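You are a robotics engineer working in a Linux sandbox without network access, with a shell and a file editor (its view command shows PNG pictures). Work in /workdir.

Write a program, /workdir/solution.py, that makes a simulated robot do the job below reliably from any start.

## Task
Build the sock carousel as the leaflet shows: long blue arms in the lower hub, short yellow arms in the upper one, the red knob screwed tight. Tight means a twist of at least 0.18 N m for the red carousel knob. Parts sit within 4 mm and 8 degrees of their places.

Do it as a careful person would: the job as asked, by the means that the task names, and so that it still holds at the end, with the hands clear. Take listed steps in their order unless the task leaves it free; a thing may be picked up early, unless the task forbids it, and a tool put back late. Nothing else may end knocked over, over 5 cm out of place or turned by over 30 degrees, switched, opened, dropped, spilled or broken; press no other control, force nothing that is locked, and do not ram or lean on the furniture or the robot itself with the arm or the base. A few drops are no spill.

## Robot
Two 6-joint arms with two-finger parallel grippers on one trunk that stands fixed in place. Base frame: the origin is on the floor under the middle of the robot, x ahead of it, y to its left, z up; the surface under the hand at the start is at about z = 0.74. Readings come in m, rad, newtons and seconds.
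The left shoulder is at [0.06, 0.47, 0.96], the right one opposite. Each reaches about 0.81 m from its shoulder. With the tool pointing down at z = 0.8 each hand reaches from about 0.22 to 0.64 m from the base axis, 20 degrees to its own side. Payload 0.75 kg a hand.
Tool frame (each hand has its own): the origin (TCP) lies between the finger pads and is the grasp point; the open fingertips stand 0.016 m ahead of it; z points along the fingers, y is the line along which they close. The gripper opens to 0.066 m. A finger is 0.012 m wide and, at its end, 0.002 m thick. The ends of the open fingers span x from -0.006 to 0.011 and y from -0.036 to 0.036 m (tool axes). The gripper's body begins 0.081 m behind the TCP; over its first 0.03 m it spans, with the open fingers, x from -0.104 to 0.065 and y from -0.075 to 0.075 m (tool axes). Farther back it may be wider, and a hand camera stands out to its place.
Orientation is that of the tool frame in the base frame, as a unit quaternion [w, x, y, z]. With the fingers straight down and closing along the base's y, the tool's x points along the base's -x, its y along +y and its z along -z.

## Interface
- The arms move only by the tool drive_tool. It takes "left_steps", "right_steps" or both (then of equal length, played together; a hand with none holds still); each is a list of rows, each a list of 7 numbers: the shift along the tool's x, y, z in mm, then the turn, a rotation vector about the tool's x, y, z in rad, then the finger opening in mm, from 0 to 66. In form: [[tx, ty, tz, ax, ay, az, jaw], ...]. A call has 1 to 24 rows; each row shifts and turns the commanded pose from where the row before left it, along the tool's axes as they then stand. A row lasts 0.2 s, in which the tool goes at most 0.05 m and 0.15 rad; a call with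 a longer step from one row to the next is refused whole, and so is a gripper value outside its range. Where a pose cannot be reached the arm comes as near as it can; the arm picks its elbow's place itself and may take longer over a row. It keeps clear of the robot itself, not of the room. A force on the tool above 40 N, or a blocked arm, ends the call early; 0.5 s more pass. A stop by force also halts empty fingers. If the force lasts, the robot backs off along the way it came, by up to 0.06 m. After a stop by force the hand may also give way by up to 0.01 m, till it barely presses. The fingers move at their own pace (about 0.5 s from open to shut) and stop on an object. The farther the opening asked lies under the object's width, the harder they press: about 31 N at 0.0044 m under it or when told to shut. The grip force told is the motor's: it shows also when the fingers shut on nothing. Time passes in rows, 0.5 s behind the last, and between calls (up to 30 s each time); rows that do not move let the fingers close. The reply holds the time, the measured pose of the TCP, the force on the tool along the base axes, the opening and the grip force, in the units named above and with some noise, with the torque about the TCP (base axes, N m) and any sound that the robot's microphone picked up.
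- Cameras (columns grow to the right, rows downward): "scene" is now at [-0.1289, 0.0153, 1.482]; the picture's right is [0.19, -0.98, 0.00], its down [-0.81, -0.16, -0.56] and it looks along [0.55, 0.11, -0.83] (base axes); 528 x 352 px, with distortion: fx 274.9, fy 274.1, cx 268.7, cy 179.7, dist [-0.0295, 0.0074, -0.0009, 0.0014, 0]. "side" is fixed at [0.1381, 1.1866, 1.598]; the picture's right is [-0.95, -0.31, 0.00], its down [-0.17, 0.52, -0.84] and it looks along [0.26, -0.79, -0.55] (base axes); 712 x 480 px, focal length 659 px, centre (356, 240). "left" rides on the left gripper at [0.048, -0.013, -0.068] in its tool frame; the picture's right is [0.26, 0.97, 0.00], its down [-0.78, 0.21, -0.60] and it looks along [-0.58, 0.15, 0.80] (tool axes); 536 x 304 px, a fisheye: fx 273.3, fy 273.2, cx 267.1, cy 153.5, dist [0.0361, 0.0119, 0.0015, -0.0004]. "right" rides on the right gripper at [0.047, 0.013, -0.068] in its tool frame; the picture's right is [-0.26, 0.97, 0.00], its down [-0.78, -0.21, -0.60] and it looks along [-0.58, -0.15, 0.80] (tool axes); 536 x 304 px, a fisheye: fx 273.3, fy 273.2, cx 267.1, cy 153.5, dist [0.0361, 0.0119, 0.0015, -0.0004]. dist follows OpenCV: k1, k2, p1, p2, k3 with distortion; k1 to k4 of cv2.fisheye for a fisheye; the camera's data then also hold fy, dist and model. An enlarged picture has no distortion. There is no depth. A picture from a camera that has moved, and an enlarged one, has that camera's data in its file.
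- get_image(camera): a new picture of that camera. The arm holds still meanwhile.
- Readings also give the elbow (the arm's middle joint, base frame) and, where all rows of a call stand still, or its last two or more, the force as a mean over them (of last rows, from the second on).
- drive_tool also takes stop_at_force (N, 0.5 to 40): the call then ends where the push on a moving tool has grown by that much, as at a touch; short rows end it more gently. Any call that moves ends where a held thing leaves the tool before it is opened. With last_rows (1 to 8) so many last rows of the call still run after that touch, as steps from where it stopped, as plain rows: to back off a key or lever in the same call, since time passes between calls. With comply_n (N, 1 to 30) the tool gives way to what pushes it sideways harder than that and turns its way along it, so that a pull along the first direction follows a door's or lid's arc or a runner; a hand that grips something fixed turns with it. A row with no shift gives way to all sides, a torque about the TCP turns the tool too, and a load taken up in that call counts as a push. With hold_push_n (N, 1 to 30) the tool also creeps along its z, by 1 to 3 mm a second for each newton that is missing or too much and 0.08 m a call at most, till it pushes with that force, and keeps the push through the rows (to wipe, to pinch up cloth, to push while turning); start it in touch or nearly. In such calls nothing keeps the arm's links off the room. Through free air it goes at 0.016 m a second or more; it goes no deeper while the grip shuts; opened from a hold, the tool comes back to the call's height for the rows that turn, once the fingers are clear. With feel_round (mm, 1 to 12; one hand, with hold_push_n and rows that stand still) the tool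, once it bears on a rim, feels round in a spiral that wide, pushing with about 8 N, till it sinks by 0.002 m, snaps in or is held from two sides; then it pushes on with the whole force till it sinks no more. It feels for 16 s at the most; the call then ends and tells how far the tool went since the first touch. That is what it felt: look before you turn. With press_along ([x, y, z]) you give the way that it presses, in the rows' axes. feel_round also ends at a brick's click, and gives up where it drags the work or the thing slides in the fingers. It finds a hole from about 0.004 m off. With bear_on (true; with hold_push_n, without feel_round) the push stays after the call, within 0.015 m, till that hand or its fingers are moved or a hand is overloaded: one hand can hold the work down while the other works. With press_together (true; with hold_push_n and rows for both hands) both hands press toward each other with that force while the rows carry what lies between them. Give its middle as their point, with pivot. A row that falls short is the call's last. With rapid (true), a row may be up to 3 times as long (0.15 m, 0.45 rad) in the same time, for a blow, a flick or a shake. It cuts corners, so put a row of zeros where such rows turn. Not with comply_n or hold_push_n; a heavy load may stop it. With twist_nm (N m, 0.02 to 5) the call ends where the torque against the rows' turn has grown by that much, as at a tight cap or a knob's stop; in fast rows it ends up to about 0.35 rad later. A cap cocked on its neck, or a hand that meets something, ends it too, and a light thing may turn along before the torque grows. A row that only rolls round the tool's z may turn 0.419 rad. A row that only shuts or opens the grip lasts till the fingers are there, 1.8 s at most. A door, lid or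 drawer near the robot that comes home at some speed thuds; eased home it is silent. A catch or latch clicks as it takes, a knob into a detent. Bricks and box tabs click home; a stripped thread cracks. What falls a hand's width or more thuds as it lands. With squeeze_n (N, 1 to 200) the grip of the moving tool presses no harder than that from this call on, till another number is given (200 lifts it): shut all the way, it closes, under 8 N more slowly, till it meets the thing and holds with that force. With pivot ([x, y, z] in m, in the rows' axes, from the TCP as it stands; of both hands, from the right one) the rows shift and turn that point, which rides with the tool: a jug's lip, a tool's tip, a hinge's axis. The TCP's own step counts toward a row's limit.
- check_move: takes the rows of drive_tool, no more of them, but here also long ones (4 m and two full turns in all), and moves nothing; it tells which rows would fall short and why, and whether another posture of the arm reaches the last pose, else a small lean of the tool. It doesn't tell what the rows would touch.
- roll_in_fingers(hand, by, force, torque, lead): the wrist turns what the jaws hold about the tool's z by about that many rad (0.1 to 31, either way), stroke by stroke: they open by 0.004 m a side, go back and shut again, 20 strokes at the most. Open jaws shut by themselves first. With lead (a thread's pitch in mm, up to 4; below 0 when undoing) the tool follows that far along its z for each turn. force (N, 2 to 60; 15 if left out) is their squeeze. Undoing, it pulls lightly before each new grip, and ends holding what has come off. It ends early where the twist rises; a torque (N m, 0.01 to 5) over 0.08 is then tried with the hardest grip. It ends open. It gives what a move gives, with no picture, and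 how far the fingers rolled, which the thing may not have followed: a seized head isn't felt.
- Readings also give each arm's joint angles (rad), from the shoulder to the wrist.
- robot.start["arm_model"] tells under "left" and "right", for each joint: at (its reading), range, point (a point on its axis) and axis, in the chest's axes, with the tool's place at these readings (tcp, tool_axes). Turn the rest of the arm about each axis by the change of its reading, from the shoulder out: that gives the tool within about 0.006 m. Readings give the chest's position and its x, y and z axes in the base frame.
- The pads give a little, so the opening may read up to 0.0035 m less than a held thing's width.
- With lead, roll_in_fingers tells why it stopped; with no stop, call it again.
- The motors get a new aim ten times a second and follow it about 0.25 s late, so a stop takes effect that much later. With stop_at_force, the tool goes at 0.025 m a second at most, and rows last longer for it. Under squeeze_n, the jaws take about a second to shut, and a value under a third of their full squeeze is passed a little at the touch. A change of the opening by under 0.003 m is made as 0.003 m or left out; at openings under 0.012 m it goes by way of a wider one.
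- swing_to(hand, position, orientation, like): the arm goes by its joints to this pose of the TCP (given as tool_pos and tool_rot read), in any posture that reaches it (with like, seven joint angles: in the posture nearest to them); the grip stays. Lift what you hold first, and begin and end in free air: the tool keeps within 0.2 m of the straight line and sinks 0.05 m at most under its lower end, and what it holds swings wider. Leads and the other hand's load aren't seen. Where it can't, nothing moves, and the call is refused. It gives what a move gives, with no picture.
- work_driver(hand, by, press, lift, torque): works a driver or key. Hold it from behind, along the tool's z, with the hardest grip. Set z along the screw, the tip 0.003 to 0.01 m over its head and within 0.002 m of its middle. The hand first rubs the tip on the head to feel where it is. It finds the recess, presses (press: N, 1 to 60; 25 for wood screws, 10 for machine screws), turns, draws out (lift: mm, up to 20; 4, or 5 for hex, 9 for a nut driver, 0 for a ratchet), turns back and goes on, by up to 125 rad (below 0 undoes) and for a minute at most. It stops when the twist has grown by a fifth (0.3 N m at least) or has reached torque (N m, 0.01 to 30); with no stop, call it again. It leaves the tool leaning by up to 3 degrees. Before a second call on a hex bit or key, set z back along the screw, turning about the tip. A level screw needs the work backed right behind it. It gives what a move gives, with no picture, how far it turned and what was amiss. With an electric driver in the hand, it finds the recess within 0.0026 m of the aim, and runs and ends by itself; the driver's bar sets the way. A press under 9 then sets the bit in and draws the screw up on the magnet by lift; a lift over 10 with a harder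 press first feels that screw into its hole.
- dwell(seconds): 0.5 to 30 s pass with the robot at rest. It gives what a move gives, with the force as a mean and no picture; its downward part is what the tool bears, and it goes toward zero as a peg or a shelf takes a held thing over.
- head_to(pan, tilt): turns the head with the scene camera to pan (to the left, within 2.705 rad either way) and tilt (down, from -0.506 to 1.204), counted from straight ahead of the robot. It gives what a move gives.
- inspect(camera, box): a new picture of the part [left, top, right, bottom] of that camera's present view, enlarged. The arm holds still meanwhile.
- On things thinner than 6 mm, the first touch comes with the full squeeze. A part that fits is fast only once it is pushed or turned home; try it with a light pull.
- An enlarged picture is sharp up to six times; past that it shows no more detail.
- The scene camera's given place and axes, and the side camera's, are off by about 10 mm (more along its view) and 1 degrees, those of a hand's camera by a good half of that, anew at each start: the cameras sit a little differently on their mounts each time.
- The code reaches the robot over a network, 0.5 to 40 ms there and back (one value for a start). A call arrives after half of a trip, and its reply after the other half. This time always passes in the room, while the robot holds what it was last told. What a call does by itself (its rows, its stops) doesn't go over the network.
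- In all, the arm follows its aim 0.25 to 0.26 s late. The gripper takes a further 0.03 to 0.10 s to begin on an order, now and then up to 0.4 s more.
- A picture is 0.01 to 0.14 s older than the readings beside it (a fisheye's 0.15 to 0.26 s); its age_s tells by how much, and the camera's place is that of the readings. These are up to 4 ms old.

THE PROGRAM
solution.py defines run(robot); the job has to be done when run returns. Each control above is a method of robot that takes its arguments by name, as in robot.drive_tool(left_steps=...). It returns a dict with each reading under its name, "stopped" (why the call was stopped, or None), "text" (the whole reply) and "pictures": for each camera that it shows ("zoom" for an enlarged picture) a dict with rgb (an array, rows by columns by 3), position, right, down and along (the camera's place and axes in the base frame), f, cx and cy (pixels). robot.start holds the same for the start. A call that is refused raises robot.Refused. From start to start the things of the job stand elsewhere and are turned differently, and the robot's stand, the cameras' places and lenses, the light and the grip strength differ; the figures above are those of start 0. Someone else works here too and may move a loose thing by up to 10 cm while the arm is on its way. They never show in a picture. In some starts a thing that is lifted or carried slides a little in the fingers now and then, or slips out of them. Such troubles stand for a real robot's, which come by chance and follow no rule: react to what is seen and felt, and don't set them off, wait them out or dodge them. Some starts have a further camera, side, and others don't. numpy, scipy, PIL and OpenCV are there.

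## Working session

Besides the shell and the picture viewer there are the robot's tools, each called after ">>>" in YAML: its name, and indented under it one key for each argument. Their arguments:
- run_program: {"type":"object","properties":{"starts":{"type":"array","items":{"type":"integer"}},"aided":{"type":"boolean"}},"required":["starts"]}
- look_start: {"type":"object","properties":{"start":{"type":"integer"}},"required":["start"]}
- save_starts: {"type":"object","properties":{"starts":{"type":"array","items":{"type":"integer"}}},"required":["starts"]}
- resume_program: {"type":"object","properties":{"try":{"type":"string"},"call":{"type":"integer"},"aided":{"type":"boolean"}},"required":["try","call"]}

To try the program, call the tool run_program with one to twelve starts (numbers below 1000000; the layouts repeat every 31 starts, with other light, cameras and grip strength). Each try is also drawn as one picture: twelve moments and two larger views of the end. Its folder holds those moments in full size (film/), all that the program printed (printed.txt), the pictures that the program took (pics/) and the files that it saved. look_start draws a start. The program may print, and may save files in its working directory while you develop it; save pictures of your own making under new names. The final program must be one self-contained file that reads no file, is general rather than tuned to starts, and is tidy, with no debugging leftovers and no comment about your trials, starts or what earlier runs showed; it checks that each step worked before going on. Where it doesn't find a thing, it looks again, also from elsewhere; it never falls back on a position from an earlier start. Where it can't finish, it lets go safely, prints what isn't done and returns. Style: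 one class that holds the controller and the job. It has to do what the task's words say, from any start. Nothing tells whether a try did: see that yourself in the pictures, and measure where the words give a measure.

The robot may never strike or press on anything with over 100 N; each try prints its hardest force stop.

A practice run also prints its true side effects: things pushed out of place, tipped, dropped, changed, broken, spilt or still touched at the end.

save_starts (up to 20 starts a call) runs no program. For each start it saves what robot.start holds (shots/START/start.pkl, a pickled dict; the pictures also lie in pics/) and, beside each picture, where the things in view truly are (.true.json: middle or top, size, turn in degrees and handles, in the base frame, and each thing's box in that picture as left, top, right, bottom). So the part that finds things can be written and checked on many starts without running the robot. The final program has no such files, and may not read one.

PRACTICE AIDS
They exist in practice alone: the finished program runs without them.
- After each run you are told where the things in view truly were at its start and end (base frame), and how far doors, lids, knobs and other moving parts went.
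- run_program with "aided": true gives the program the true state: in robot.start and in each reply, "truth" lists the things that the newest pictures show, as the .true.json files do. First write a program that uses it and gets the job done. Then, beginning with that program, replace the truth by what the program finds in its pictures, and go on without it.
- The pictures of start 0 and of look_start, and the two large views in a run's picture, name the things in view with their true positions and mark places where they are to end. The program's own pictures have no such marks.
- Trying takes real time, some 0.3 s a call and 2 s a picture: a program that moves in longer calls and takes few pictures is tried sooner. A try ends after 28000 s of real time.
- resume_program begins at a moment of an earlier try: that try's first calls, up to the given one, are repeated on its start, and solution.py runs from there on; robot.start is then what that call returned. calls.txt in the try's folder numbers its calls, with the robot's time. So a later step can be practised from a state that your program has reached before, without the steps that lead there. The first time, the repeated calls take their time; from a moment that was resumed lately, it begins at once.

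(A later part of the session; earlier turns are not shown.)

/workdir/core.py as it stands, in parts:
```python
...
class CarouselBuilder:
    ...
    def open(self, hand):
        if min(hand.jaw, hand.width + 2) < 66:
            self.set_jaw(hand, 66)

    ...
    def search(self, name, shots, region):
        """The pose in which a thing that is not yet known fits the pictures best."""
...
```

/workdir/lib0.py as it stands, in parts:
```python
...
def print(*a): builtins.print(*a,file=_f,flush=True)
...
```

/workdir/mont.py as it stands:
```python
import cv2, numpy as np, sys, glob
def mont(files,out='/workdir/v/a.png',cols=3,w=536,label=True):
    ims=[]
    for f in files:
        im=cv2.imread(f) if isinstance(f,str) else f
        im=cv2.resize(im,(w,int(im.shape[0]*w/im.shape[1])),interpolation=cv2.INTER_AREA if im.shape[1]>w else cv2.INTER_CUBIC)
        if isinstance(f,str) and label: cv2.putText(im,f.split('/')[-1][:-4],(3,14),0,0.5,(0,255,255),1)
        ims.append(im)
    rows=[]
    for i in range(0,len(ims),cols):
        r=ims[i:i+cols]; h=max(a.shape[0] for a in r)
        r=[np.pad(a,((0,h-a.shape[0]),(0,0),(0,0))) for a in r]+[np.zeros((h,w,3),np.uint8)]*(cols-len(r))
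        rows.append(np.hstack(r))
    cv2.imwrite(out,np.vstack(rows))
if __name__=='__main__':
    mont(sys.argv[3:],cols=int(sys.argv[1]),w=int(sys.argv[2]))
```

```bash
cd /workdir && cp core.py solution.py && for s in 106 101; do grep -E "^(rough|fine|cal|eye|PRINT|FAILED|DONE|CHECK|survey)|^ locate" runs/034_start$s/log.txt | cut -c1-200 | sed -E 's/^ locate ([0-9]+) (\w+) ([0-9.]+) .*/L\1:\2:\3/' | tr '\n' ' '; echo; echo; done; grep -hE "^(cal|fine)" runs/032_start101/log.txt | cut -c1-250
```

```text
rough [294. 140. 740.] knob m0.95; post e51 dy0 dt85 m0.40 L2:hub:0.85 L3:hub:1.00 L4:hub:0.87 L5:hub:0.88 L6:hub:0.88 L7:hub:1.00 L8:foot:0.87 L9:foot:0.92 L10:hub:1.00 L11:hub:1.00 L12:hub:0.98 L13:hub:0.96 L14:hub:1.00 L15:hub:1.00 L16:foot:0.77 L17:foot:0.82 PRINT Setback: the hands' cameras and the scene camera disagree. ['prepare', 'calibrate_all'] rough [296.   139.37 740.  ] knob m1.00; post e47 dy0 dt90 m0.46; yellow arm e29 dy179 dt171 m0.90 L19:hub:0.86 L20:hub:1.00 L21:hub:0.86 L22:hub:0.88 L23:hub:0.88 L24:hub:1.00 L25:foot:0.88 L26:foot:0.93 L27:hub:1.00 L28:hub:1.00 L29:hub:0.98 L30:hub:0.97 L31:hub:1.00 L32:hub:1.00 L33:foot:0.69 L34:foot:0.91 eye [27.87 -4.04  5.17 -0.1   0.03 -1.12] [296.   139.37 740.  ] cal [(array([-0.11,  0.17, -0.18, -2.35,  3.04,  1.31]), array([ 0.21, -1.27,  7.27])), (array([ 0.37,  0.22,  0.1 , -1.36,  2.47,  3.48]), array([-1.83,  0.47, -1.4 ]))] [ 0.72  1.91  0.97  1.18  1.7 survey [array([528, 354]), array([1526, 1064]), array([1091,  857])] [874, 837, 639] 21s L38:hub:0.85 L39:hub:1.00 L40:hub:0.87 L41:hub:0.88 L42:hub:0.83 L43:hub:1.00 survey [array([529, 560]), array([1060,  983]), array([1083,  752])] [1051, 793, 686] 15s fine foot e16 dy0 dt0 m0.81; blue hub e11 dy0 dt0 m0.86; knob m1.00; blue arm e14 dy-0 dt2 m0.93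; blue arm e16 dy-0 dt12 m0.86; blue arm e14 dy-0 dt3 m0.93; blue arm e12 dy-0 dt3 m0.92; blue arm e11 d CHECKPOINT 0 call 196 t 264.7 real 473 cpu 95 mem 440 DONE 

rough [358.    52.25 740.  ] knob m1.00; post e282 dy0 dt90 m0.46; yellow arm e14 dy1 dt1 m0.89; yellow arm e15 dy1 dt-4 m0.97; yellow arm e20 dy1 dt-3 m0.96; spool e140 dy0 dt174 m0.71 L2:hub:0.95 L3:hub:0.88 L4:hub:0.98 L5:hub:0.93 L6:hub:0.96 L7:hub:1.00 L8:foot:0.91 L9:foot:0.96 L10:hub:0.97 L11:hub:1.00 L12:hub:0.97 L13:hub:0.95 L14:hub:1.00 L15:hub:1.00 L16:foot:0.76 L17:foot:0.92 eye [ 9.74 10.38 23.1  -0.23 -1.18  0.24] [344.    52.25 740.  ] cal [(array([-2.58,  0.73, -0.36,  6.8 ,  3.78, -4.74]), array([ 3.28, -2.59, -1.37])), (array([ 0.8 ,  0.44,  0.01, -0.69,  0.35, -0.6 ]), array([ 0.04, -5.65,  1.74]))] [ 1.92  3.49  5.64  7.94  3.9 survey [array([903, 638]), array([1069,  998]), array([1079,  856])] [1643, 919, 849] 21s L21:hub:0.00 L22:hub:0.07 PRINT Setback: the blue hub is no longer in its place. ['prepare', 'calibrate_on'] rough [358.    51.44 740.  ] foot e28 dy0 dt0 m0.62; blue hub e64 dy0 dt0 m0.99; knob m1.00; blue arm e25 dy1 dt2 m1.00; blue arm e24 dy0 dt1 m1.00; blue arm e28 dy1 dt1 m0.98; blue arm e26 dy3 dt-2 m L24:hub:0.95 L25:hub:0.94 L26:hub:0.97 L27:hub:0.94 L28:hub:0.94 L29:hub:1.00 L30:foot:0.86 L31:foot:0.92 L32:hub:0.97 L33:hub:1.00 L34:hub:0.96 L35:hub:0.95 L36:hub:1.00 L37:hub:1.00 L38:foot:0.79 L39:foot:0.97 eye [ 7.74 10.05 20.83 -0.25 -1.09  0.41] [344.    51.44 740.  ] cal [(array([-2.56,  0.61, -0.4 ,  6.98,  3.68, -5.  ]), array([ 3.14, -2.11, -1.44])), (array([ 0.91,  0.27,  0.22, -0.72,  0.3 , -0.73]), array([ 0.47, -5.61,  1.48]))] [ 1.83  3.11  3.08  3.08  2.3 survey [array([998, 647]), array([1383, 1110]), array([1018, 1077])] [1581, 722, 847] 17s L43:hub:0.95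 L44:hub:1.00 L45:hub:0.97 L46:hub:0.95 L47:hub:0.95 L48:hub:1.00 survey [array([528, 545]), array([1061,  888]), array([1048, 1024])] [1122, 672, 695] 24s L52:hub:0.96 L53:hub:1.00 L54:hub:0.98 L55:hub:0.96 L56:hub:0.98 L57:hub:1.00 fine foot e15 dy0 dt0 m0.73; blue hub e94 dy0 dt1 m0.78; knob m0.79; blue arm e13 dy-0 dt1 m0.91; blue arm e14 dy-0 dt1 m0.95; blue arm e13 dy-0 dt1 m0.92; blue arm e13 dy-0 dt1 m0.91; blue arm e13 dy CHECKPOINT 0 call 243 t 333.3 real 585 cpu 128 mem 404 DONE 

cal [(array([-2.47,  0.4 , -0.09,  6.92,  3.69, -4.9 ]), array([ 3.25, -2.14, -2.4 ])), (array([ 0.96,  0.11,  0.25, -0.78,  0.27, -0.54]), array([ 0.07, -5.16,  2.14]))] [ 1.93  2.42  5.21  2.14  2.76  2.08  2.37  3.08  2.02  2.24  1.22  0.78  0.88 
fine foot e15 dy0 dt0 m0.84; blue hub e14 dy0 dt1 m0.86; knob m0.83; blue arm e14 dy-1 dt1 m0.92; blue arm e14 dy-0 dt1 m0.97; blue arm e13 dy-0 dt1 m0.91; blue arm e13 dy-0 dt1 m0.95; blue arm e14 dy0 dt1 m0.93; post e13 dy0 dt1 m0.78; yellow hub e9
```

```bash
cd /workdir && cmp core.py solution.py; grep -E "^fine" runs/034_start106/log.txt | tr ';' '\n' | grep -E "post|spool|hub"; ls runs/034_start106/*.jpg | xargs -n1 basename | tr '\n' ' '; python3 mont.py 4 400 $(ls runs/034_start106/*survey.jpg | head -3) runs/034_start106/038_hub.jpg runs/034_start106/040_hub.jpg runs/034_start106/041_hub.jpg runs/034_start106/042_hub.jpg runs/034_start106/043_hub.jpg
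```

```text
 blue hub e11 dy0 dt0 m0.86
 post e324 dy0 dt91 m0.43
 yellow hub e10 dy0 dt1 m1.00
 spool e11 dy0 dt1 m0.87 [0.81 0.97]
002_hub.jpg 003_hub.jpg 004_hub.jpg 005_hub.jpg 006_hub.jpg 007_hub.jpg 008_foot.jpg 009_foot.jpg 010_hub.jpg 011_hub.jpg 012_hub.jpg 013_hub.jpg 014_hub.jpg 015_hub.jpg 016_foot.jpg 017_foot.jpg 019_hub.jpg 020_hub.jpg 021_hub.jpg 022_hub.jpg 023_hub.jpg 024_hub.jpg 025_foot.jpg 026_foot.jpg 027_hub.jpg 028_hub.jpg 029_hub.jpg 030_hub.jpg 031_hub.jpg 032_hub.jpg 033_foot.jpg 034_foot.jpg 035_survey.jpg 036_survey.jpg 037_survey.jpg 038_hub.jpg 039_hub.jpg 040_hub.jpg 041_hub.jpg 042_hub.jpg 043_hub.jpg 044_survey.jpg 045_survey.jpg 046_survey.jpg 
```

View /workdir/v/a.png

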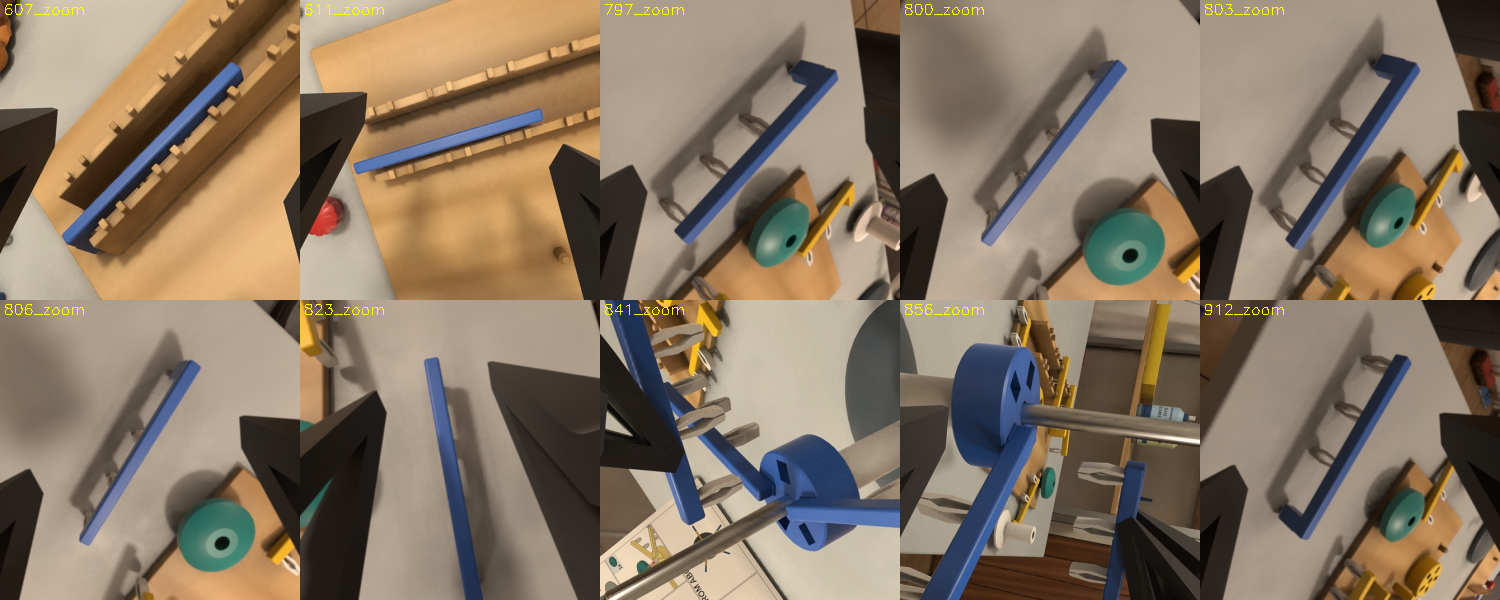

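```bash
cd /workdir; ls src; wc -l src/*.py; grep -n "headroom" src/*.py
```

```text
10_geometry.py
20_shapes.py
25_models.py
30_vision.py
32_mosaic.py
35_search.py
40_motion.py
50_looking.py
55_calibrating.py
60_finding.py
70_handling.py
75_placing.py
80_arms.py
90_job.py
   192 src/10_geometry.py
    63 src/20_shapes.py
   205 src/25_models.py
   279 src/30_vision.py
    21 src/32_mosaic.py
   151 src/35_search.py
   313 src/40_motion.py
    83 src/50_looking.py
    68 src/55_calibrating.py
   213 src/60_finding.py
   372 src/70_handling.py
   447 src/75_placing.py
   201 src/80_arms.py
   106 src/90_job.py
  2714 total
src/40_motion.py:23:        hand.jaw, hand.span, hand.headroom = 66.0, 0, 0
src/40_motion.py:210:        above = (corners[:, 2] - self.floor(corners)).min() - hand.headroom
src/55_calibrating.py:56:            margin = 15 + 3 * len(turns) + hand.headroom // 7
src/55_calibrating.py:57:            shot = self.look(hand, points, 130 + hand.headroom, home + turn, rise, margin, roll=roll)
src/55_calibrating.py:59:            if shot and self.locate(seen, shot, 40 + hand.headroom // 7, turns) > 0.7:
src/90_job.py:6:        self.sag = self.left.headroom = self.right.headroom = 0
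src/90_job.py:60:            hand.headroom = 0 if white.match > 0.6 and white.pose[2, 2] > 0.9 else 70
src/90_job.py:64:            if hand.headroom:
src/90_job.py:65:                hand.headroom = 0
```

```bash
cd /workdir; python - <<'E'
import re
s=open('core.py').read()
for name in ['prepare','first_look','survey','find_again','views_of_table','empty_hands']:
    m=re.search(r'    def '+name+r'\(.*?(?=\n    def |\n    # ---|\nclass |\ndef )',s,re.S)
    print(m.group(0) if m else 'NO '+name)
    print()
E
```

```text
    def prepare(self):
        """Calibrates the hands and cameras, and finds all things."""
        for hand in self.hands:
            self.swing(hand, hand.q)
        for hand in self.hands:
            self.park(hand)
        shot = self.first_look()
        for hand in self.hands:
            # The white part of a side is tall and shows faintly: while it is in doubt, the hand stays above its height.
            white = next(part for part in self.loose(hand) if not part.shape.colour)
            hand.headroom = 0 if white.match > 0.6 and white.pose[2, 2] > 0.9 else 70
        self.calibrate_all(shot)
        for hand, hub in zip(self.hands, ("blue hub", "yellow hub")):
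            self.survey(hand)
            if hand.headroom:
                hand.headroom = 0
                self.calibrate_on(hand, self.thing(hub))
            self.park(hand)
        self.foot.fitted = True


    def first_look(self):
        """Finds everything roughly with the scene camera."""
        self.things, self.boards, self.sightings = [], [], []
        self.note(self.robot.head_to(pan=self.daring * self.random.normal() / 200, tilt=0.87))
        self.rest()
        self.eye = camera_pose(self.robot.get_image(camera="scene")["pictures"]["scene"])
        shot = self.overview(TABLE_VIEW)
        self.boards = [self.search(hand.name + " board", [shot], self.area(hand.side)) for hand in self.hands]
        self.find_table_edges(shot)
        self.foot = self.search("foot", [shot], self.area(0))
        self.things = [self.foot]
        for hand in self.hands:
            for name in PARTS[hand.name]:
                self.things.append(self.search(name, [shot], self.area(hand.side)))
        return shot


    def survey(self, hand):
        """Finds the board and the loose parts of a hand's side in pictures from three places."""
        board, loose = self.boards[self.hands.index(hand)], self.loose(hand)
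        points = np.vstack([carry(board.pose, board.shape.solids[0].corners)]
                           + [carry(thing.pose, thing.shape.key[:6]) for thing in loose if thing.match > 0.6])
        self.interpret(hand, [self.overview(points, 60), *self.wide_views(hand, points)])


    def find_again(self, thing):
        """Looks for a lost part in the place it was being fitted to, then all over the table, then there again."""
        if not (thing.task and self.confirm(thing)):
            if self.found_on_table(thing):
                thing.task = None
            elif not (thing.task and self.confirm(thing)):
                raise RuntimeError("the %s is nowhere to be seen" % thing.name)
        self.lost.remove(thing)
        self.things.append(thing)
        if thing.fitted:
            self.restack(self.foot)


    def views_of_table(self):
        """Sets of pictures that together show the whole table, with the region that each is good for."""
        yield [self.overview(TABLE_VIEW)], self.area(1) | self.area(0) | self.area(-1)
        for hand, y in (self.left, 330), (self.right, -330), (self.left, 110), (self.right, -110):
            middle = self.front + (170, y, 0)
            shots = self.wide_views(hand, block((-150, 150), (-130, 130), (0,)) + middle)
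            self.park(hand)
            if shots:
                yield shots, (np.abs(PLAN - middle)[..., :2] < 190).all(-1) & self.on_table(PLAN, 10)


    def empty_hands(self):
        """Gets both hands empty, open and parked."""
        self.sag = self.left.headroom = self.right.headroom = 0
        for hand in self.hands:
            self.swing(hand, hand.q)
        for hand in self.hands:
            shared = hand.held and hand.held in (self.foot, self.other(hand).held)
            if shared or not hand.held and self.room(hand, hand.q, self.obstacles(hand)) < 10:
                self.let_go(hand)
        for hand in self.hands:
            if hand.held:
                if hand.held.task:
                    self.lift_clear(hand)
                hand.held.task = None
                self.put_down(hand)
        for hand in self.hands:
            self.park(hand)
            self.open(hand)
```

```bash
cd /workdir; cat src/35_search.py src/60_finding.py src/55_calibrating.py
```

```text
# ---------------------------------------------------------------------------- searching

PLAN = np.dstack([*np.mgrid[250:820:2.0, -620:700:2.0], np.zeros((285, 660))])


def silhouette(shot, screens):
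    """1 where a picture shows one of the screens."""
    mask = np.zeros(shot.size[::-1], np.float32)
    for pose, piece, _ in screens:
        corners = carry(pose, piece.corners)
        if carry(inv(shot.pose), corners)[:, 2].min() > 10:
            hull = cv2.convexHull(np.clip(pixels(shot, corners) * 16, -1e5, 1e5).astype(np.int32))
            cv2.fillConvexPoly(mask, hull, 1, shift=4)
    return mask


def unexplained(shot, things):
    """1 where a picture shows neither the robot nor one of the things."""
    mask = (shot.rgb.max(2) > 0) * (1 - silhouette(shot, shot.screens + screens_of(things)))
    return cv2.erode(mask, np.ones((5, 5)), borderValue=0)


def merit(thing, doubt, shots, masks):
    """Fits a thing, and tells how much of the pictures it then explains."""
    model, shots = thing.shape, [Record(**vars(shot)) for shot in shots]
    fit([thing], [doubt], shots, (10, 7, 5, 3, 2))
    if model.kind in ("board", "foot"):
        return thing.score
    area, tint = 1e-9, 0
    for shot, mask in zip(shots, masks):
        covers = (mask * silhouette(shot, screens_of([thing])[:model.shown])) > 0
        grain = (norm((thing.pose - shot.pose)[:3, 3]) / shot.f) ** 2
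        area += covers.sum() * grain
        tint += np.minimum(layer(shot, model.colour or "tinted")[covers], 0.6).sum() * grain
    if model.colour:
        return (tint - 0.15 * area) * thing.match
    wrong = max(tint / area - 0.3, 0) * 3
    thing.match -= wrong
    return thing.score - 500 * wrong


def tenon_shown(arm, shots):
    """How much the pictures speak for (below 0: against) an arm's tenon being where its pose has it."""
    points, colour, total = carry(arm.pose, block((-2, 2), (0,), range(-5, -18, -3))), arm.shape.colour, 0
    for shot in shots:
        spots = pixels(shot, points)
        seen = inside(shot, spots) & (sample(shot.rgb, spots[None])[0].max(1) > 0)
        seen &= ~covered(shot.pose[:3, 3], points, shot.screens + screens_of([arm])[:1], colour)
        total += (np.minimum(sample(layer(shot, colour), spots[None])[0], 0.5) - 0.25)[seen].sum()
    return total


def same_bar(arm, turn, roll):
    """The pose of an arm whose bar lies in the same place, turned end for end or rolled."""
    bar = at(arm.shape.end / 2 - 2.6, 0, 4.7)
    return arm.pose @ bar @ rz(turn) @ rx(roll) @ inv(bar)


def refitted(thing, pose, shots):
    """A copy of a thing, fitted to the pictures from a pose on."""
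    trial, views = Record(**{**vars(thing), "pose": pose}), [Record(**vars(shot)) for shot in shots]
    arm = thing.shape.kind == "arm"
    fit([trial], [spread(3, (8, 2, 2) if arm else 4)], views, (10, 7, 5, 3, 2))
    trial.merit = 8 * trial.match + (tenon_shown(trial, views) if arm else 0)
    return trial


def right_way_round(thing, shots):
    """Of all ways in which a thing can fill about the same room, the one that the pictures bear out best."""
    if thing.shape.kind == "knob":
        middle = at(*thing.shape.middle)
        poses = thing.pose, thing.pose @ middle @ rx(180) @ inv(middle)
        return max((refitted(thing, pose, shots) for pose in poses), key=lambda trial: trial.merit)
    if thing.shape.kind == "arm":
        poses = [same_bar(thing, turn, roll) for turn, roll in itertools.product((0, 180), (0, 90, 180, 270))]
        best = max((refitted(thing, pose, shots) for pose in poses), key=lambda trial: trial.merit)
        rolled = [refitted(best, same_bar(best, 0, roll), shots) for roll in (-20, -10, 10, 20)]
        return max([best, *rolled], key=lambda trial: trial.match + 0.03 * (trial is best))
    return thing


def plan_view(shots, masks, name, z, pale=False):
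    """The mean of the pictures' layers as they would look from straight above if all lay at one height."""
    total, count = 0, 0.5
    for shot, mask in zip(shots, masks):
        spots = pixels(shot, PLAN + z * UP)
        seen, view = sample(mask, spots), sample(layer(shot, name, 1), spots)
        seen *= 1 - sample(layer(shot, "tinted"), spots) * pale
        usual = 0 if name in COLOURS else np.median(view[seen > 0.5])
        total, count = total + seen * (view - usual), count + seen
    return np.float32(total / count)


def stencil(length, width, rounding, rim, turn):
    """A filter for a rounded rectangle against the rim round it."""
    steps = np.arange(-(np.hypot(length, width) // 4 + rim), np.hypot(length, width) // 4 + rim + 1) * 2
    local = np.abs(carry(rz(-turn), block(steps, steps, (0,)))[:, :2]) - (length / 2, width / 2) + rounding
    outside = norm(np.maximum(local, 0), axis=1) + np.minimum(local.max(1), 0) - rounding
    body, ring_round = np.clip(0.5 - outside / 2, 0, 1), np.clip(rim / 2 + 0.5 - np.abs(outside - 1 - rim / 2), 0, 1)
    return np.float32(body / body.sum() - ring_round / ring_round.sum()).reshape(len(steps), -1)


def blobs(shots, masks, sign, region, count):
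    """The poses in a region at which the pictures show a sign most clearly."""
    best, poses = np.full(PLAN.shape[:2], -np.inf), np.zeros((*PLAN.shape[:2], 2))
    filters = [sign.polarity * stencil(*sign.outline, turn) for turn in sign.turns]
    for z in sign.heights:
        view = plan_view(shots, masks, sign.layer, TABLE + z, sign.pale)
        for turn, kernel in zip(sign.turns, filters):
            response = cv2.filter2D(view, -1, kernel)
            poses[response > best] = TABLE + z, turn
            best = np.maximum(best, response)
    best[~region], found = -np.inf, []
    for _ in range(count):
        index = np.unravel_index(best.argmax(), best.shape)
        found.append(at(*PLAN[index][:2], poses[index][0]) @ rz(poses[index][1]))
        best[(np.abs(carry(inv(found[-1]), PLAN)[..., :2]) < np.array(sign.outline[:2]) / 2 + 10).all(-1)] = -np.inf
    return found


def signs(model):
    """What gives a thing away from above, with the poses that it may then have; the usual ones come first."""
    def sign(name, outline, heights, anchor, rests=(np.eye(4),), turns=(0,), polarity=1, count=2, trust=1.0):
        return Record(layer=name, outline=outline, heights=heights, turns=turns, polarity=polarity, count=count,
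                      trust=trust, poses=[rest @ at(*-np.array(anchor)) for rest in rests],
                      pale=name == "light" and polarity > 0)

    if model.kind == "board":
        return [sign("wood", (260, 250, 0, 16), [8], 8 * UP, turns=range(-15, 16, 3), count=1)]
    if model.kind == "foot":
        return [sign("light", (150, 150, 75, 20), [10], 10 * UP, polarity=-1)]
    if model.kind == "arm":
        rests = [rz(turn) @ rx(roll) for turn in (0, 180) for roll in (0, 90, -90, 180)]
        return [sign(model.colour, (model.end + 5, 10, 0, 8), [8, 20, 32, 41], (model.end / 2 - 2.6, 0, 4.7), rests,
                     range(0, 180, 4), count=3)]
    fallen = [ry(180)] + [rz(turn) @ ry(SIDE_TILTS[model.kind]) for turn in range(0, 360, 30)]
    if model.colour:
        width = max(HOLDS[model.kind].values())
        rests = [rz(turn) for turn in (range(0, 72, 9) if model.kind == "hub" else (0,))]
        return [sign(model.colour, (width, width, width / 2, 10), [20], 16 * UP, rests),
                sign(model.colour, (width, width, width / 2, 10), [20], model.middle, fallen, count=1, trust=0.7)]
    found = [sign("white", (10, 10, 5, 5), model.height + np.array([0, 8]), model.height * UP, polarity=-1, count=3)]
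    for name, polarity in ("light", 1), ("tinted", -1):
        if model.kind == "post":
            found.append(sign(name, (75, 22, 0, 10), [12, 20], model.middle, [ry(-90)], range(-90, 90, 10),
                              polarity, 3))
        else:
            found.append(sign(name, (46, 46, 23, 10), [24], model.middle, fallen, polarity=polarity))
    return found

    # ------------------------------------------------------------------------ finding

    def seat_on_floor(self, thing, eye):
        """Slides a thing along the line of sight till it rests on the table, a board or a rack."""
        for _ in range(2):
            points = carry(thing.pose, thing.shape.points)
            drop = (points[:, 2] - self.floor(points)).min()
            upright_arm = thing.shape.kind == "arm" and thing.pose[2, 2] > 0.9
            if upright_arm and any(self.on_rack(thing, board) for board in self.boards):
                drop = thing.pose[2, 3] - TABLE - RAIL_TOP
            ray = points.mean(0) - eye
            thing.pose = at(*-ray * drop / ray[2]) @ thing.pose

    def on_rack(self, arm, board):
        x, y, _ = carry(inv(board.pose) @ arm.pose, [(0, 0, 0), (arm.shape.end, 0, 0)]).T
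        return x.min() < 21 and x.max() > 63 and abs(y.mean()) < 100

    def search(self, name, shots, region):
        """The pose in which a thing that is not yet known fits the pictures best."""
        model, known = SHAPES[name], screens_of(self.things + self.boards)
        masks, found = [unexplained(shot, self.things) for shot in shots], []
        views = [Record(**{**vars(shot), "screens": shot.screens + known}) for shot in shots]
        shifts = np.vstack([grid(9, 3) + (0, 0, z) for z in ((-4, 0, 4) if len(shots) > 1 else (0,))])
        flat = model.kind in ("board", "foot")
        doubts = [spread((8, 8, 2), (0.2, 0.2, 3))] if flat else [spread(5, 0.7), spread(5, 8)]
        groups = [slice(None)] + [slice(k, k + 1) for k in range(len(shots)) if len(shots) > 1]
        for group, sign in itertools.product(groups, signs(model)):
            for blob in blobs(shots[group], masks[group], sign, region, sign.count):
                trials = [Record(name=name, shape=model, pose=blob @ pose, fitted=False, task=None, arms={}, proud=0,
                                 tried=()) for pose in sign.poses]
                for trial in trials:
                    if len(shots[group]) == 1 and model.kind != "board":
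                        self.seat_on_floor(trial, shots[group][0].pose[:3, 3])
                    scores = slide(trial, views, shifts, 2.5)
                    trial.pose, trial.score = at(*shifts[scores.argmax()]) @ trial.pose, scores.max()
                for trial, doubt in itertools.product(sorted(trials, key=lambda trial: -trial.score)[:4], doubts):
                    found.append(Record(**vars(trial)))
                    found[-1].merit = merit(found[-1], doubt, views, masks) * sign.trust
                    if not self.on_table(carry(found[-1].pose, model.middle), 5):
                        found[-1].merit, found[-1].match = -np.inf, 0
                best = max(found, key=lambda trial: trial.merit)
                if best.match > 0.7:
                    break
            if best.match > 0.7:
                break
        best = right_way_round(best, views)
        for shot in shots:
            shot.layers.clear()
        return best

    def area(self, side):
        """Where on the table the things of a side (1 is left, 0 the middle) may be."""
        x, y = PLAN[..., 0] - self.front[0], PLAN[..., 1] - self.front[1]
        on_side = y * side > 0 if side else np.abs(y) < 200
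        return self.on_table(PLAN, 10) & (x < np.where(np.abs(y) < 290, 400, 440)) & on_side

    def on_table(self, points, margin):
        x, y = points[..., 0], points[..., 1]
        return (x > self.front[0] + margin) & (y > self.sides[0] + 2 * margin) & (y < self.sides[1] - 2 * margin)

    def first_look(self):
        """Finds everything roughly with the scene camera."""
        self.things, self.boards, self.sightings = [], [], []
        self.note(self.robot.head_to(pan=self.daring * self.random.normal() / 200, tilt=0.87))
        self.rest()
        self.eye = camera_pose(self.robot.get_image(camera="scene")["pictures"]["scene"])
        shot = self.overview(TABLE_VIEW)
        self.boards = [self.search(hand.name + " board", [shot], self.area(hand.side)) for hand in self.hands]
        self.find_table_edges(shot)
        self.foot = self.search("foot", [shot], self.area(0))
        self.things = [self.foot]
        for hand in self.hands:
            for name in PARTS[hand.name]:
                self.things.append(self.search(name, [shot], self.area(hand.side)))
        return shot

    def find_table_edges(self, shot):
        """Finds the table's front edge and its sides in a picture of the scene camera."""
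        middle = np.mean([board.pose[:3, 3] for board in self.boards], 0)
        view = plan_view([shot], [unexplained(shot, [])], "white", TABLE)
        profile = np.median(view[:, np.abs(PLAN[0, :, 1] - middle[1]) < 420], 1)
        rises = np.flatnonzero((profile[3:] - profile[:-3] > 0.07) & (PLAN[3:, 0, 0] < middle[0] - 165))
        self.front = np.array([PLAN[rises[-1] + 1, 0, 0] if len(rises) else middle[0] - 190, middle[1], TABLE])
        profile = np.median(view[np.abs(PLAN[:, 0, 0] - self.front[0] - 210) < 190], 0)
        dark = PLAN[0, profile < -0.3, 1] - middle[1]
        self.sides = middle[1] + np.array([dark[dark < -540].max(initial=-620), dark[dark > 540].min(initial=620)])

    def calibrate_all(self, shot):
        """Calibrates both hands on the hubs and the foot, then the scene camera on the same things."""
        foot, marks = self.foot, [self.foot, self.thing("blue hub"), self.thing("yellow hub")]
        rough, key = [mark.pose[:3, 3] for mark in marks], self.foot.shape.key
        foot.place = Record(pose=foot.pose, flat=True)
        for hand, hub in zip(self.hands, marks[1:]):
            self.calibrate_on(hand, hub)
            for points, span, rise in (key[key[:, 2] < 60], 230, 50), (key[key[:, 2] > 150], 150, 30):
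                home = heading(hand.shoulder - foot.pose[:3, 3])
                view = self.look(hand, carry(foot.pose, points), span, home, rise, 30)
                if view and self.locate(foot, view, 35, doubt=(8, 0.5)) > 0.5:
                    self.record(foot, view)
            self.calibrate()
            foot.pose = foot.place.pose
            self.park(hand)
        for mark in marks:
            mark.pose = mark.place.pose
        shift = np.mean([mark.pose[:3, 3] for mark in marks] - np.array(rough), 0)
        shot.pose, shot.doubt = at(*shift) @ shot.pose, (15, 1.5)
        fit(marks, [spread(0.3, 0.1)] * 3, [shot], (20, 14, 10, 6, 4, 3, 2))
        if min(mark.match for mark in marks) < 0.5 - self.daring / 50:
            raise RuntimeError("the hands' cameras and the scene camera disagree")
        self.eye = shot.pose
        self.find_table_edges(shot)

    def thing(self, name):
        return next(thing for thing in self.things if thing.name == name)

    def loose(self, hand):
        return [thing for thing in self.things if thing.name in PARTS[hand.name] and not thing.fitted]

    def survey(self, hand):
        """Finds the board and the loose parts of a hand's side in pictures from three places."""
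        board, loose = self.boards[self.hands.index(hand)], self.loose(hand)
        points = np.vstack([carry(board.pose, board.shape.solids[0].corners)]
                           + [carry(thing.pose, thing.shape.key[:6]) for thing in loose if thing.match > 0.6])
        self.interpret(hand, [self.overview(points, 60), *self.wide_views(hand, points)])

    def wide_views(self, hand, points):
        """Pictures of a part of the table from above and from the hand's side, as far as it gets there."""
        shots = [self.look(hand, points, 300, bearing * hand.side, rise, 40, 170)
                 for bearing, rise in ((180, 85), (90, 50))]
        return [shot for shot in shots if shot]

    def interpret(self, hand, shots):
        """Replaces the board and the loose parts of a hand's side by what pictures show of them."""
        board, loose = self.boards[self.hands.index(hand)], self.loose(hand)
        self.things = [thing for thing in self.things if thing not in loose]
        self.boards.remove(board)
        board = self.search(board.name, shots, self.area(hand.side))
        self.boards.insert(self.hands.index(hand), board)
        shots[0].doubt, flat = (5, 0.1), spread(5, (0.5, 0.5, 3))
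        fit([board], [flat], shots, (10, 7, 5, 3, 2))
        shots[0].doubt, board.eye = (1, 0.05), shots[0].pose
        for thing in loose:
            self.things.append(self.search(thing.name, shots, self.area(hand.side)))
        good = [thing for thing in self.loose(hand) if thing.match > 0.5]
        fit([board, *good], [flat] + [spread(3, 3)] * len(good), shots, (5, 3, 2, 2))

    def find_board(self, board):
        """Looks with the scene camera whether a board has been shifted."""
        shot = self.overview(carry(board.pose, board.shape.key), 30)
        shot.pose, shot.doubt, shot.screens = board.eye, (0.1, 0.01), shot.screens + screens_of(self.things)
        seen = Record(shape=board.shape, pose=board.pose)
        if self.locate(seen, shot, 30, (0, -3, 3), ((8, 8, 0.1), (0.02, 0.02, 3))) > 0.6:
            if norm(carry(seen.pose, board.shape.key) - carry(board.pose, board.shape.key), axis=1).max() > 4:
                board.pose = seen.pose

    def examine(self, thing):
        """Finds a loose part afresh in two close pictures; False if it is no longer there."""
        middle, points = carry(thing.pose, thing.shape.middle), carry(thing.pose, thing.shape.key)
        hand = self.nearest_first(thing)[0]
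        home, span = heading(hand.shoulder - middle), 110 + 1.2 * thing.shape.radius
        side = home + wrap(heading(thing.pose[:3, 0]) + 90 - home, 180) if thing.shape.kind == "arm" else home
        screens = screens_of([other for other in self.things + self.boards if other is not thing])
        self.open(hand)
        shots = [self.look(hand, points, span, bearing + self.daring * self.random.normal(), rise, 25, screens=screens)
                 for bearing, rise in ((side, 42), (home, 88))]
        shots = [shot for shot in shots if shot]
        self.things.remove(thing)
        self.sag = 0
        found = self.search(thing.name, shots, norm(PLAN[..., :2] - middle[:2], axis=2) < 30) if shots else None
        self.things.append(thing)
        thing.match = found.match if found else 0
        there = thing.match > max(0.55, 0 if thing.shape.colour else 0.75 - self.daring / 100)
        if there:
            thing.pose = found.pose
        return there

    def views_of_table(self):
        """Sets of pictures that together show the whole table, with the region that each is good for."""
        yield [self.overview(TABLE_VIEW)], self.area(1) | self.area(0) | self.area(-1)
        for hand, y in (self.left, 330), (self.right, -330), (self.left, 110), (self.right, -110):
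            middle = self.front + (170, y, 0)
            shots = self.wide_views(hand, block((-150, 150), (-130, 130), (0,)) + middle)
            self.park(hand)
            if shots:
                yield shots, (np.abs(PLAN - middle)[..., :2] < 190).all(-1) & self.on_table(PLAN, 10)

    def found_on_table(self, thing):
        """Looks all over the table for a lost part."""
        for hand in self.hands:
            self.park(hand)
        for shots, region in self.views_of_table():
            found = self.search(thing.name, shots, region)
            if found.match > 0.5:
                thing.pose = found.pose
                self.things.append(thing)
                there = self.examine(thing)
                self.things.remove(thing)
                if there:
                    return True
        return False

    def find_again(self, thing):
        """Looks for a lost part in the place it was being fitted to, then all over the table, then there again."""
        if not (thing.task and self.confirm(thing)):
            if self.found_on_table(thing):
                thing.task = None
            elif not (thing.task and self.confirm(thing)):
                raise RuntimeError("the %s is nowhere to be seen" % thing.name)
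        self.lost.remove(thing)
        self.things.append(thing)
        if thing.fitted:
            self.restack(self.foot)

    # ------------------------------------------------------------------------ calibrating

    def camera(self, hand, read):
        return forward(hand, read + hand.offset) @ hand.mount

    def record(self, thing, shot):
        """Keeps where one picture shows a thing, as seen from the camera."""
        seen = Record(shape=thing.shape, pose=thing.pose)
        still = Record(**{**vars(shot), "doubt": (0.01, 0.001)})
        covariance = fit([seen], [spread(10, 10)], [still], (3, 2))
        if seen.match > 0.6:
            covariance += spread(0.2, 0.1, inv(shot.pose) @ seen.pose)
            self.sightings.append(Record(hand=shot.hand, read=shot.read, relative=inv(still.pose) @ seen.pose,
                                         weight=inv(np.linalg.cholesky(covariance)), place=thing.place))

    def calibrate(self):
        """Finds the joint offsets and camera mounts with which all sightings of each thing agree."""
        places = list({id(sighting.place): sighting.place for sighting in self.sightings}.values())
        first = {id(body): 12 * k for k, body in enumerate(self.hands)}
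        first.update({id(place): 24 + 6 * k for k, place in enumerate(places)})
        doubts = [np.diag([0.6, 0.6, 0.6, 2, 2, 2]) ** 2, spread(7, 0.6)] * 2 + [spread(100, 30)] * len(places)
        stiffness = 1 / np.diag(block_diag(*doubts))
        for tolerance in 1e5, 1e3, 100, 30, 30:
            normal, pull = np.diag(stiffness), np.zeros(len(stiffness))
            pull[:24] = stiffness[:24] * np.concatenate([np.r_[-hand.offset, gap(hand.mount, hand.nominal)]
                                                         for hand in self.hands])
            for place in places:
                if place.flat:
                    index = first[id(place)] + np.array([2, 3, 4])
                    weights = np.array([2, 0.002, 0.002]) ** -2.0
                    normal[index, index] += weights
                    pull[index] += weights * (TABLE - place.pose[2, 3], -place.pose[2, 1], place.pose[2, 0])
            for sighting in self.sightings:
                hand, relative = sighting.hand, sighting.relative
                miss = sighting.weight @ gap(self.camera(hand, sighting.read) @ relative, sighting.place.pose)
                motion = adjoint(hand.mount @ relative) @ jacobian(hand, sighting.read + hand.offset)
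                slopes = sighting.weight @ np.c_[motion, adjoint(relative), -np.eye(6)]
                index = np.r_[first[id(hand)] + np.arange(12), first[id(sighting.place)] + np.arange(6)]
                sighting.miss, trust = norm(miss), 1 / (1 + miss @ miss / tolerance)
                normal[np.ix_(index, index)] += trust * slopes.T @ slopes
                pull[index] += trust * slopes.T @ miss
            steps = np.linalg.solve(normal, pull).reshape(-1, 6)
            for hand, offset, mount in zip(self.hands, steps[0:4:2], steps[1:4:2]):
                hand.offset, hand.mount = hand.offset + offset, nudge(hand.mount, mount)
                self.update(hand)
            for place, step in zip(places, steps[4:]):
                place.pose = nudge(place.pose, step)

    def calibrate_on(self, hand, hub):
        """Looks at a hub from all round, and calibrates the hand after each look."""
        home = heading(hand.shoulder - hub.pose[:3, 3])
        hub.place, turns, misses = Record(pose=hub.pose, flat=False), range(0, 72, 9), 0
        for turn, rise, roll in (0, 70, 0), (0, 80, -110), (50, 45, 0), (0, 35, 0), (-50, 45, 0), (0, 80, 110):
            points = carry(hub.pose, hub.shape.key)
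            margin = 15 + 3 * len(turns) + hand.headroom // 7
            shot = self.look(hand, points, 130 + hand.headroom, home + turn, rise, margin, roll=roll)
            seen = Record(shape=hub.shape, pose=hub.pose, place=hub.place)
            if shot and self.locate(seen, shot, 40 + hand.headroom // 7, turns) > 0.7:
                if len(turns) > 1:
                    hub.place.pose, turns = seen.pose, (0,)
                self.record(seen, shot)
                self.calibrate()
                hub.pose = hub.place.pose
            elif shot:
                misses += 1
                if misses > 1:
                    raise RuntimeError("the %s is no longer in its place" % hub.name)
```

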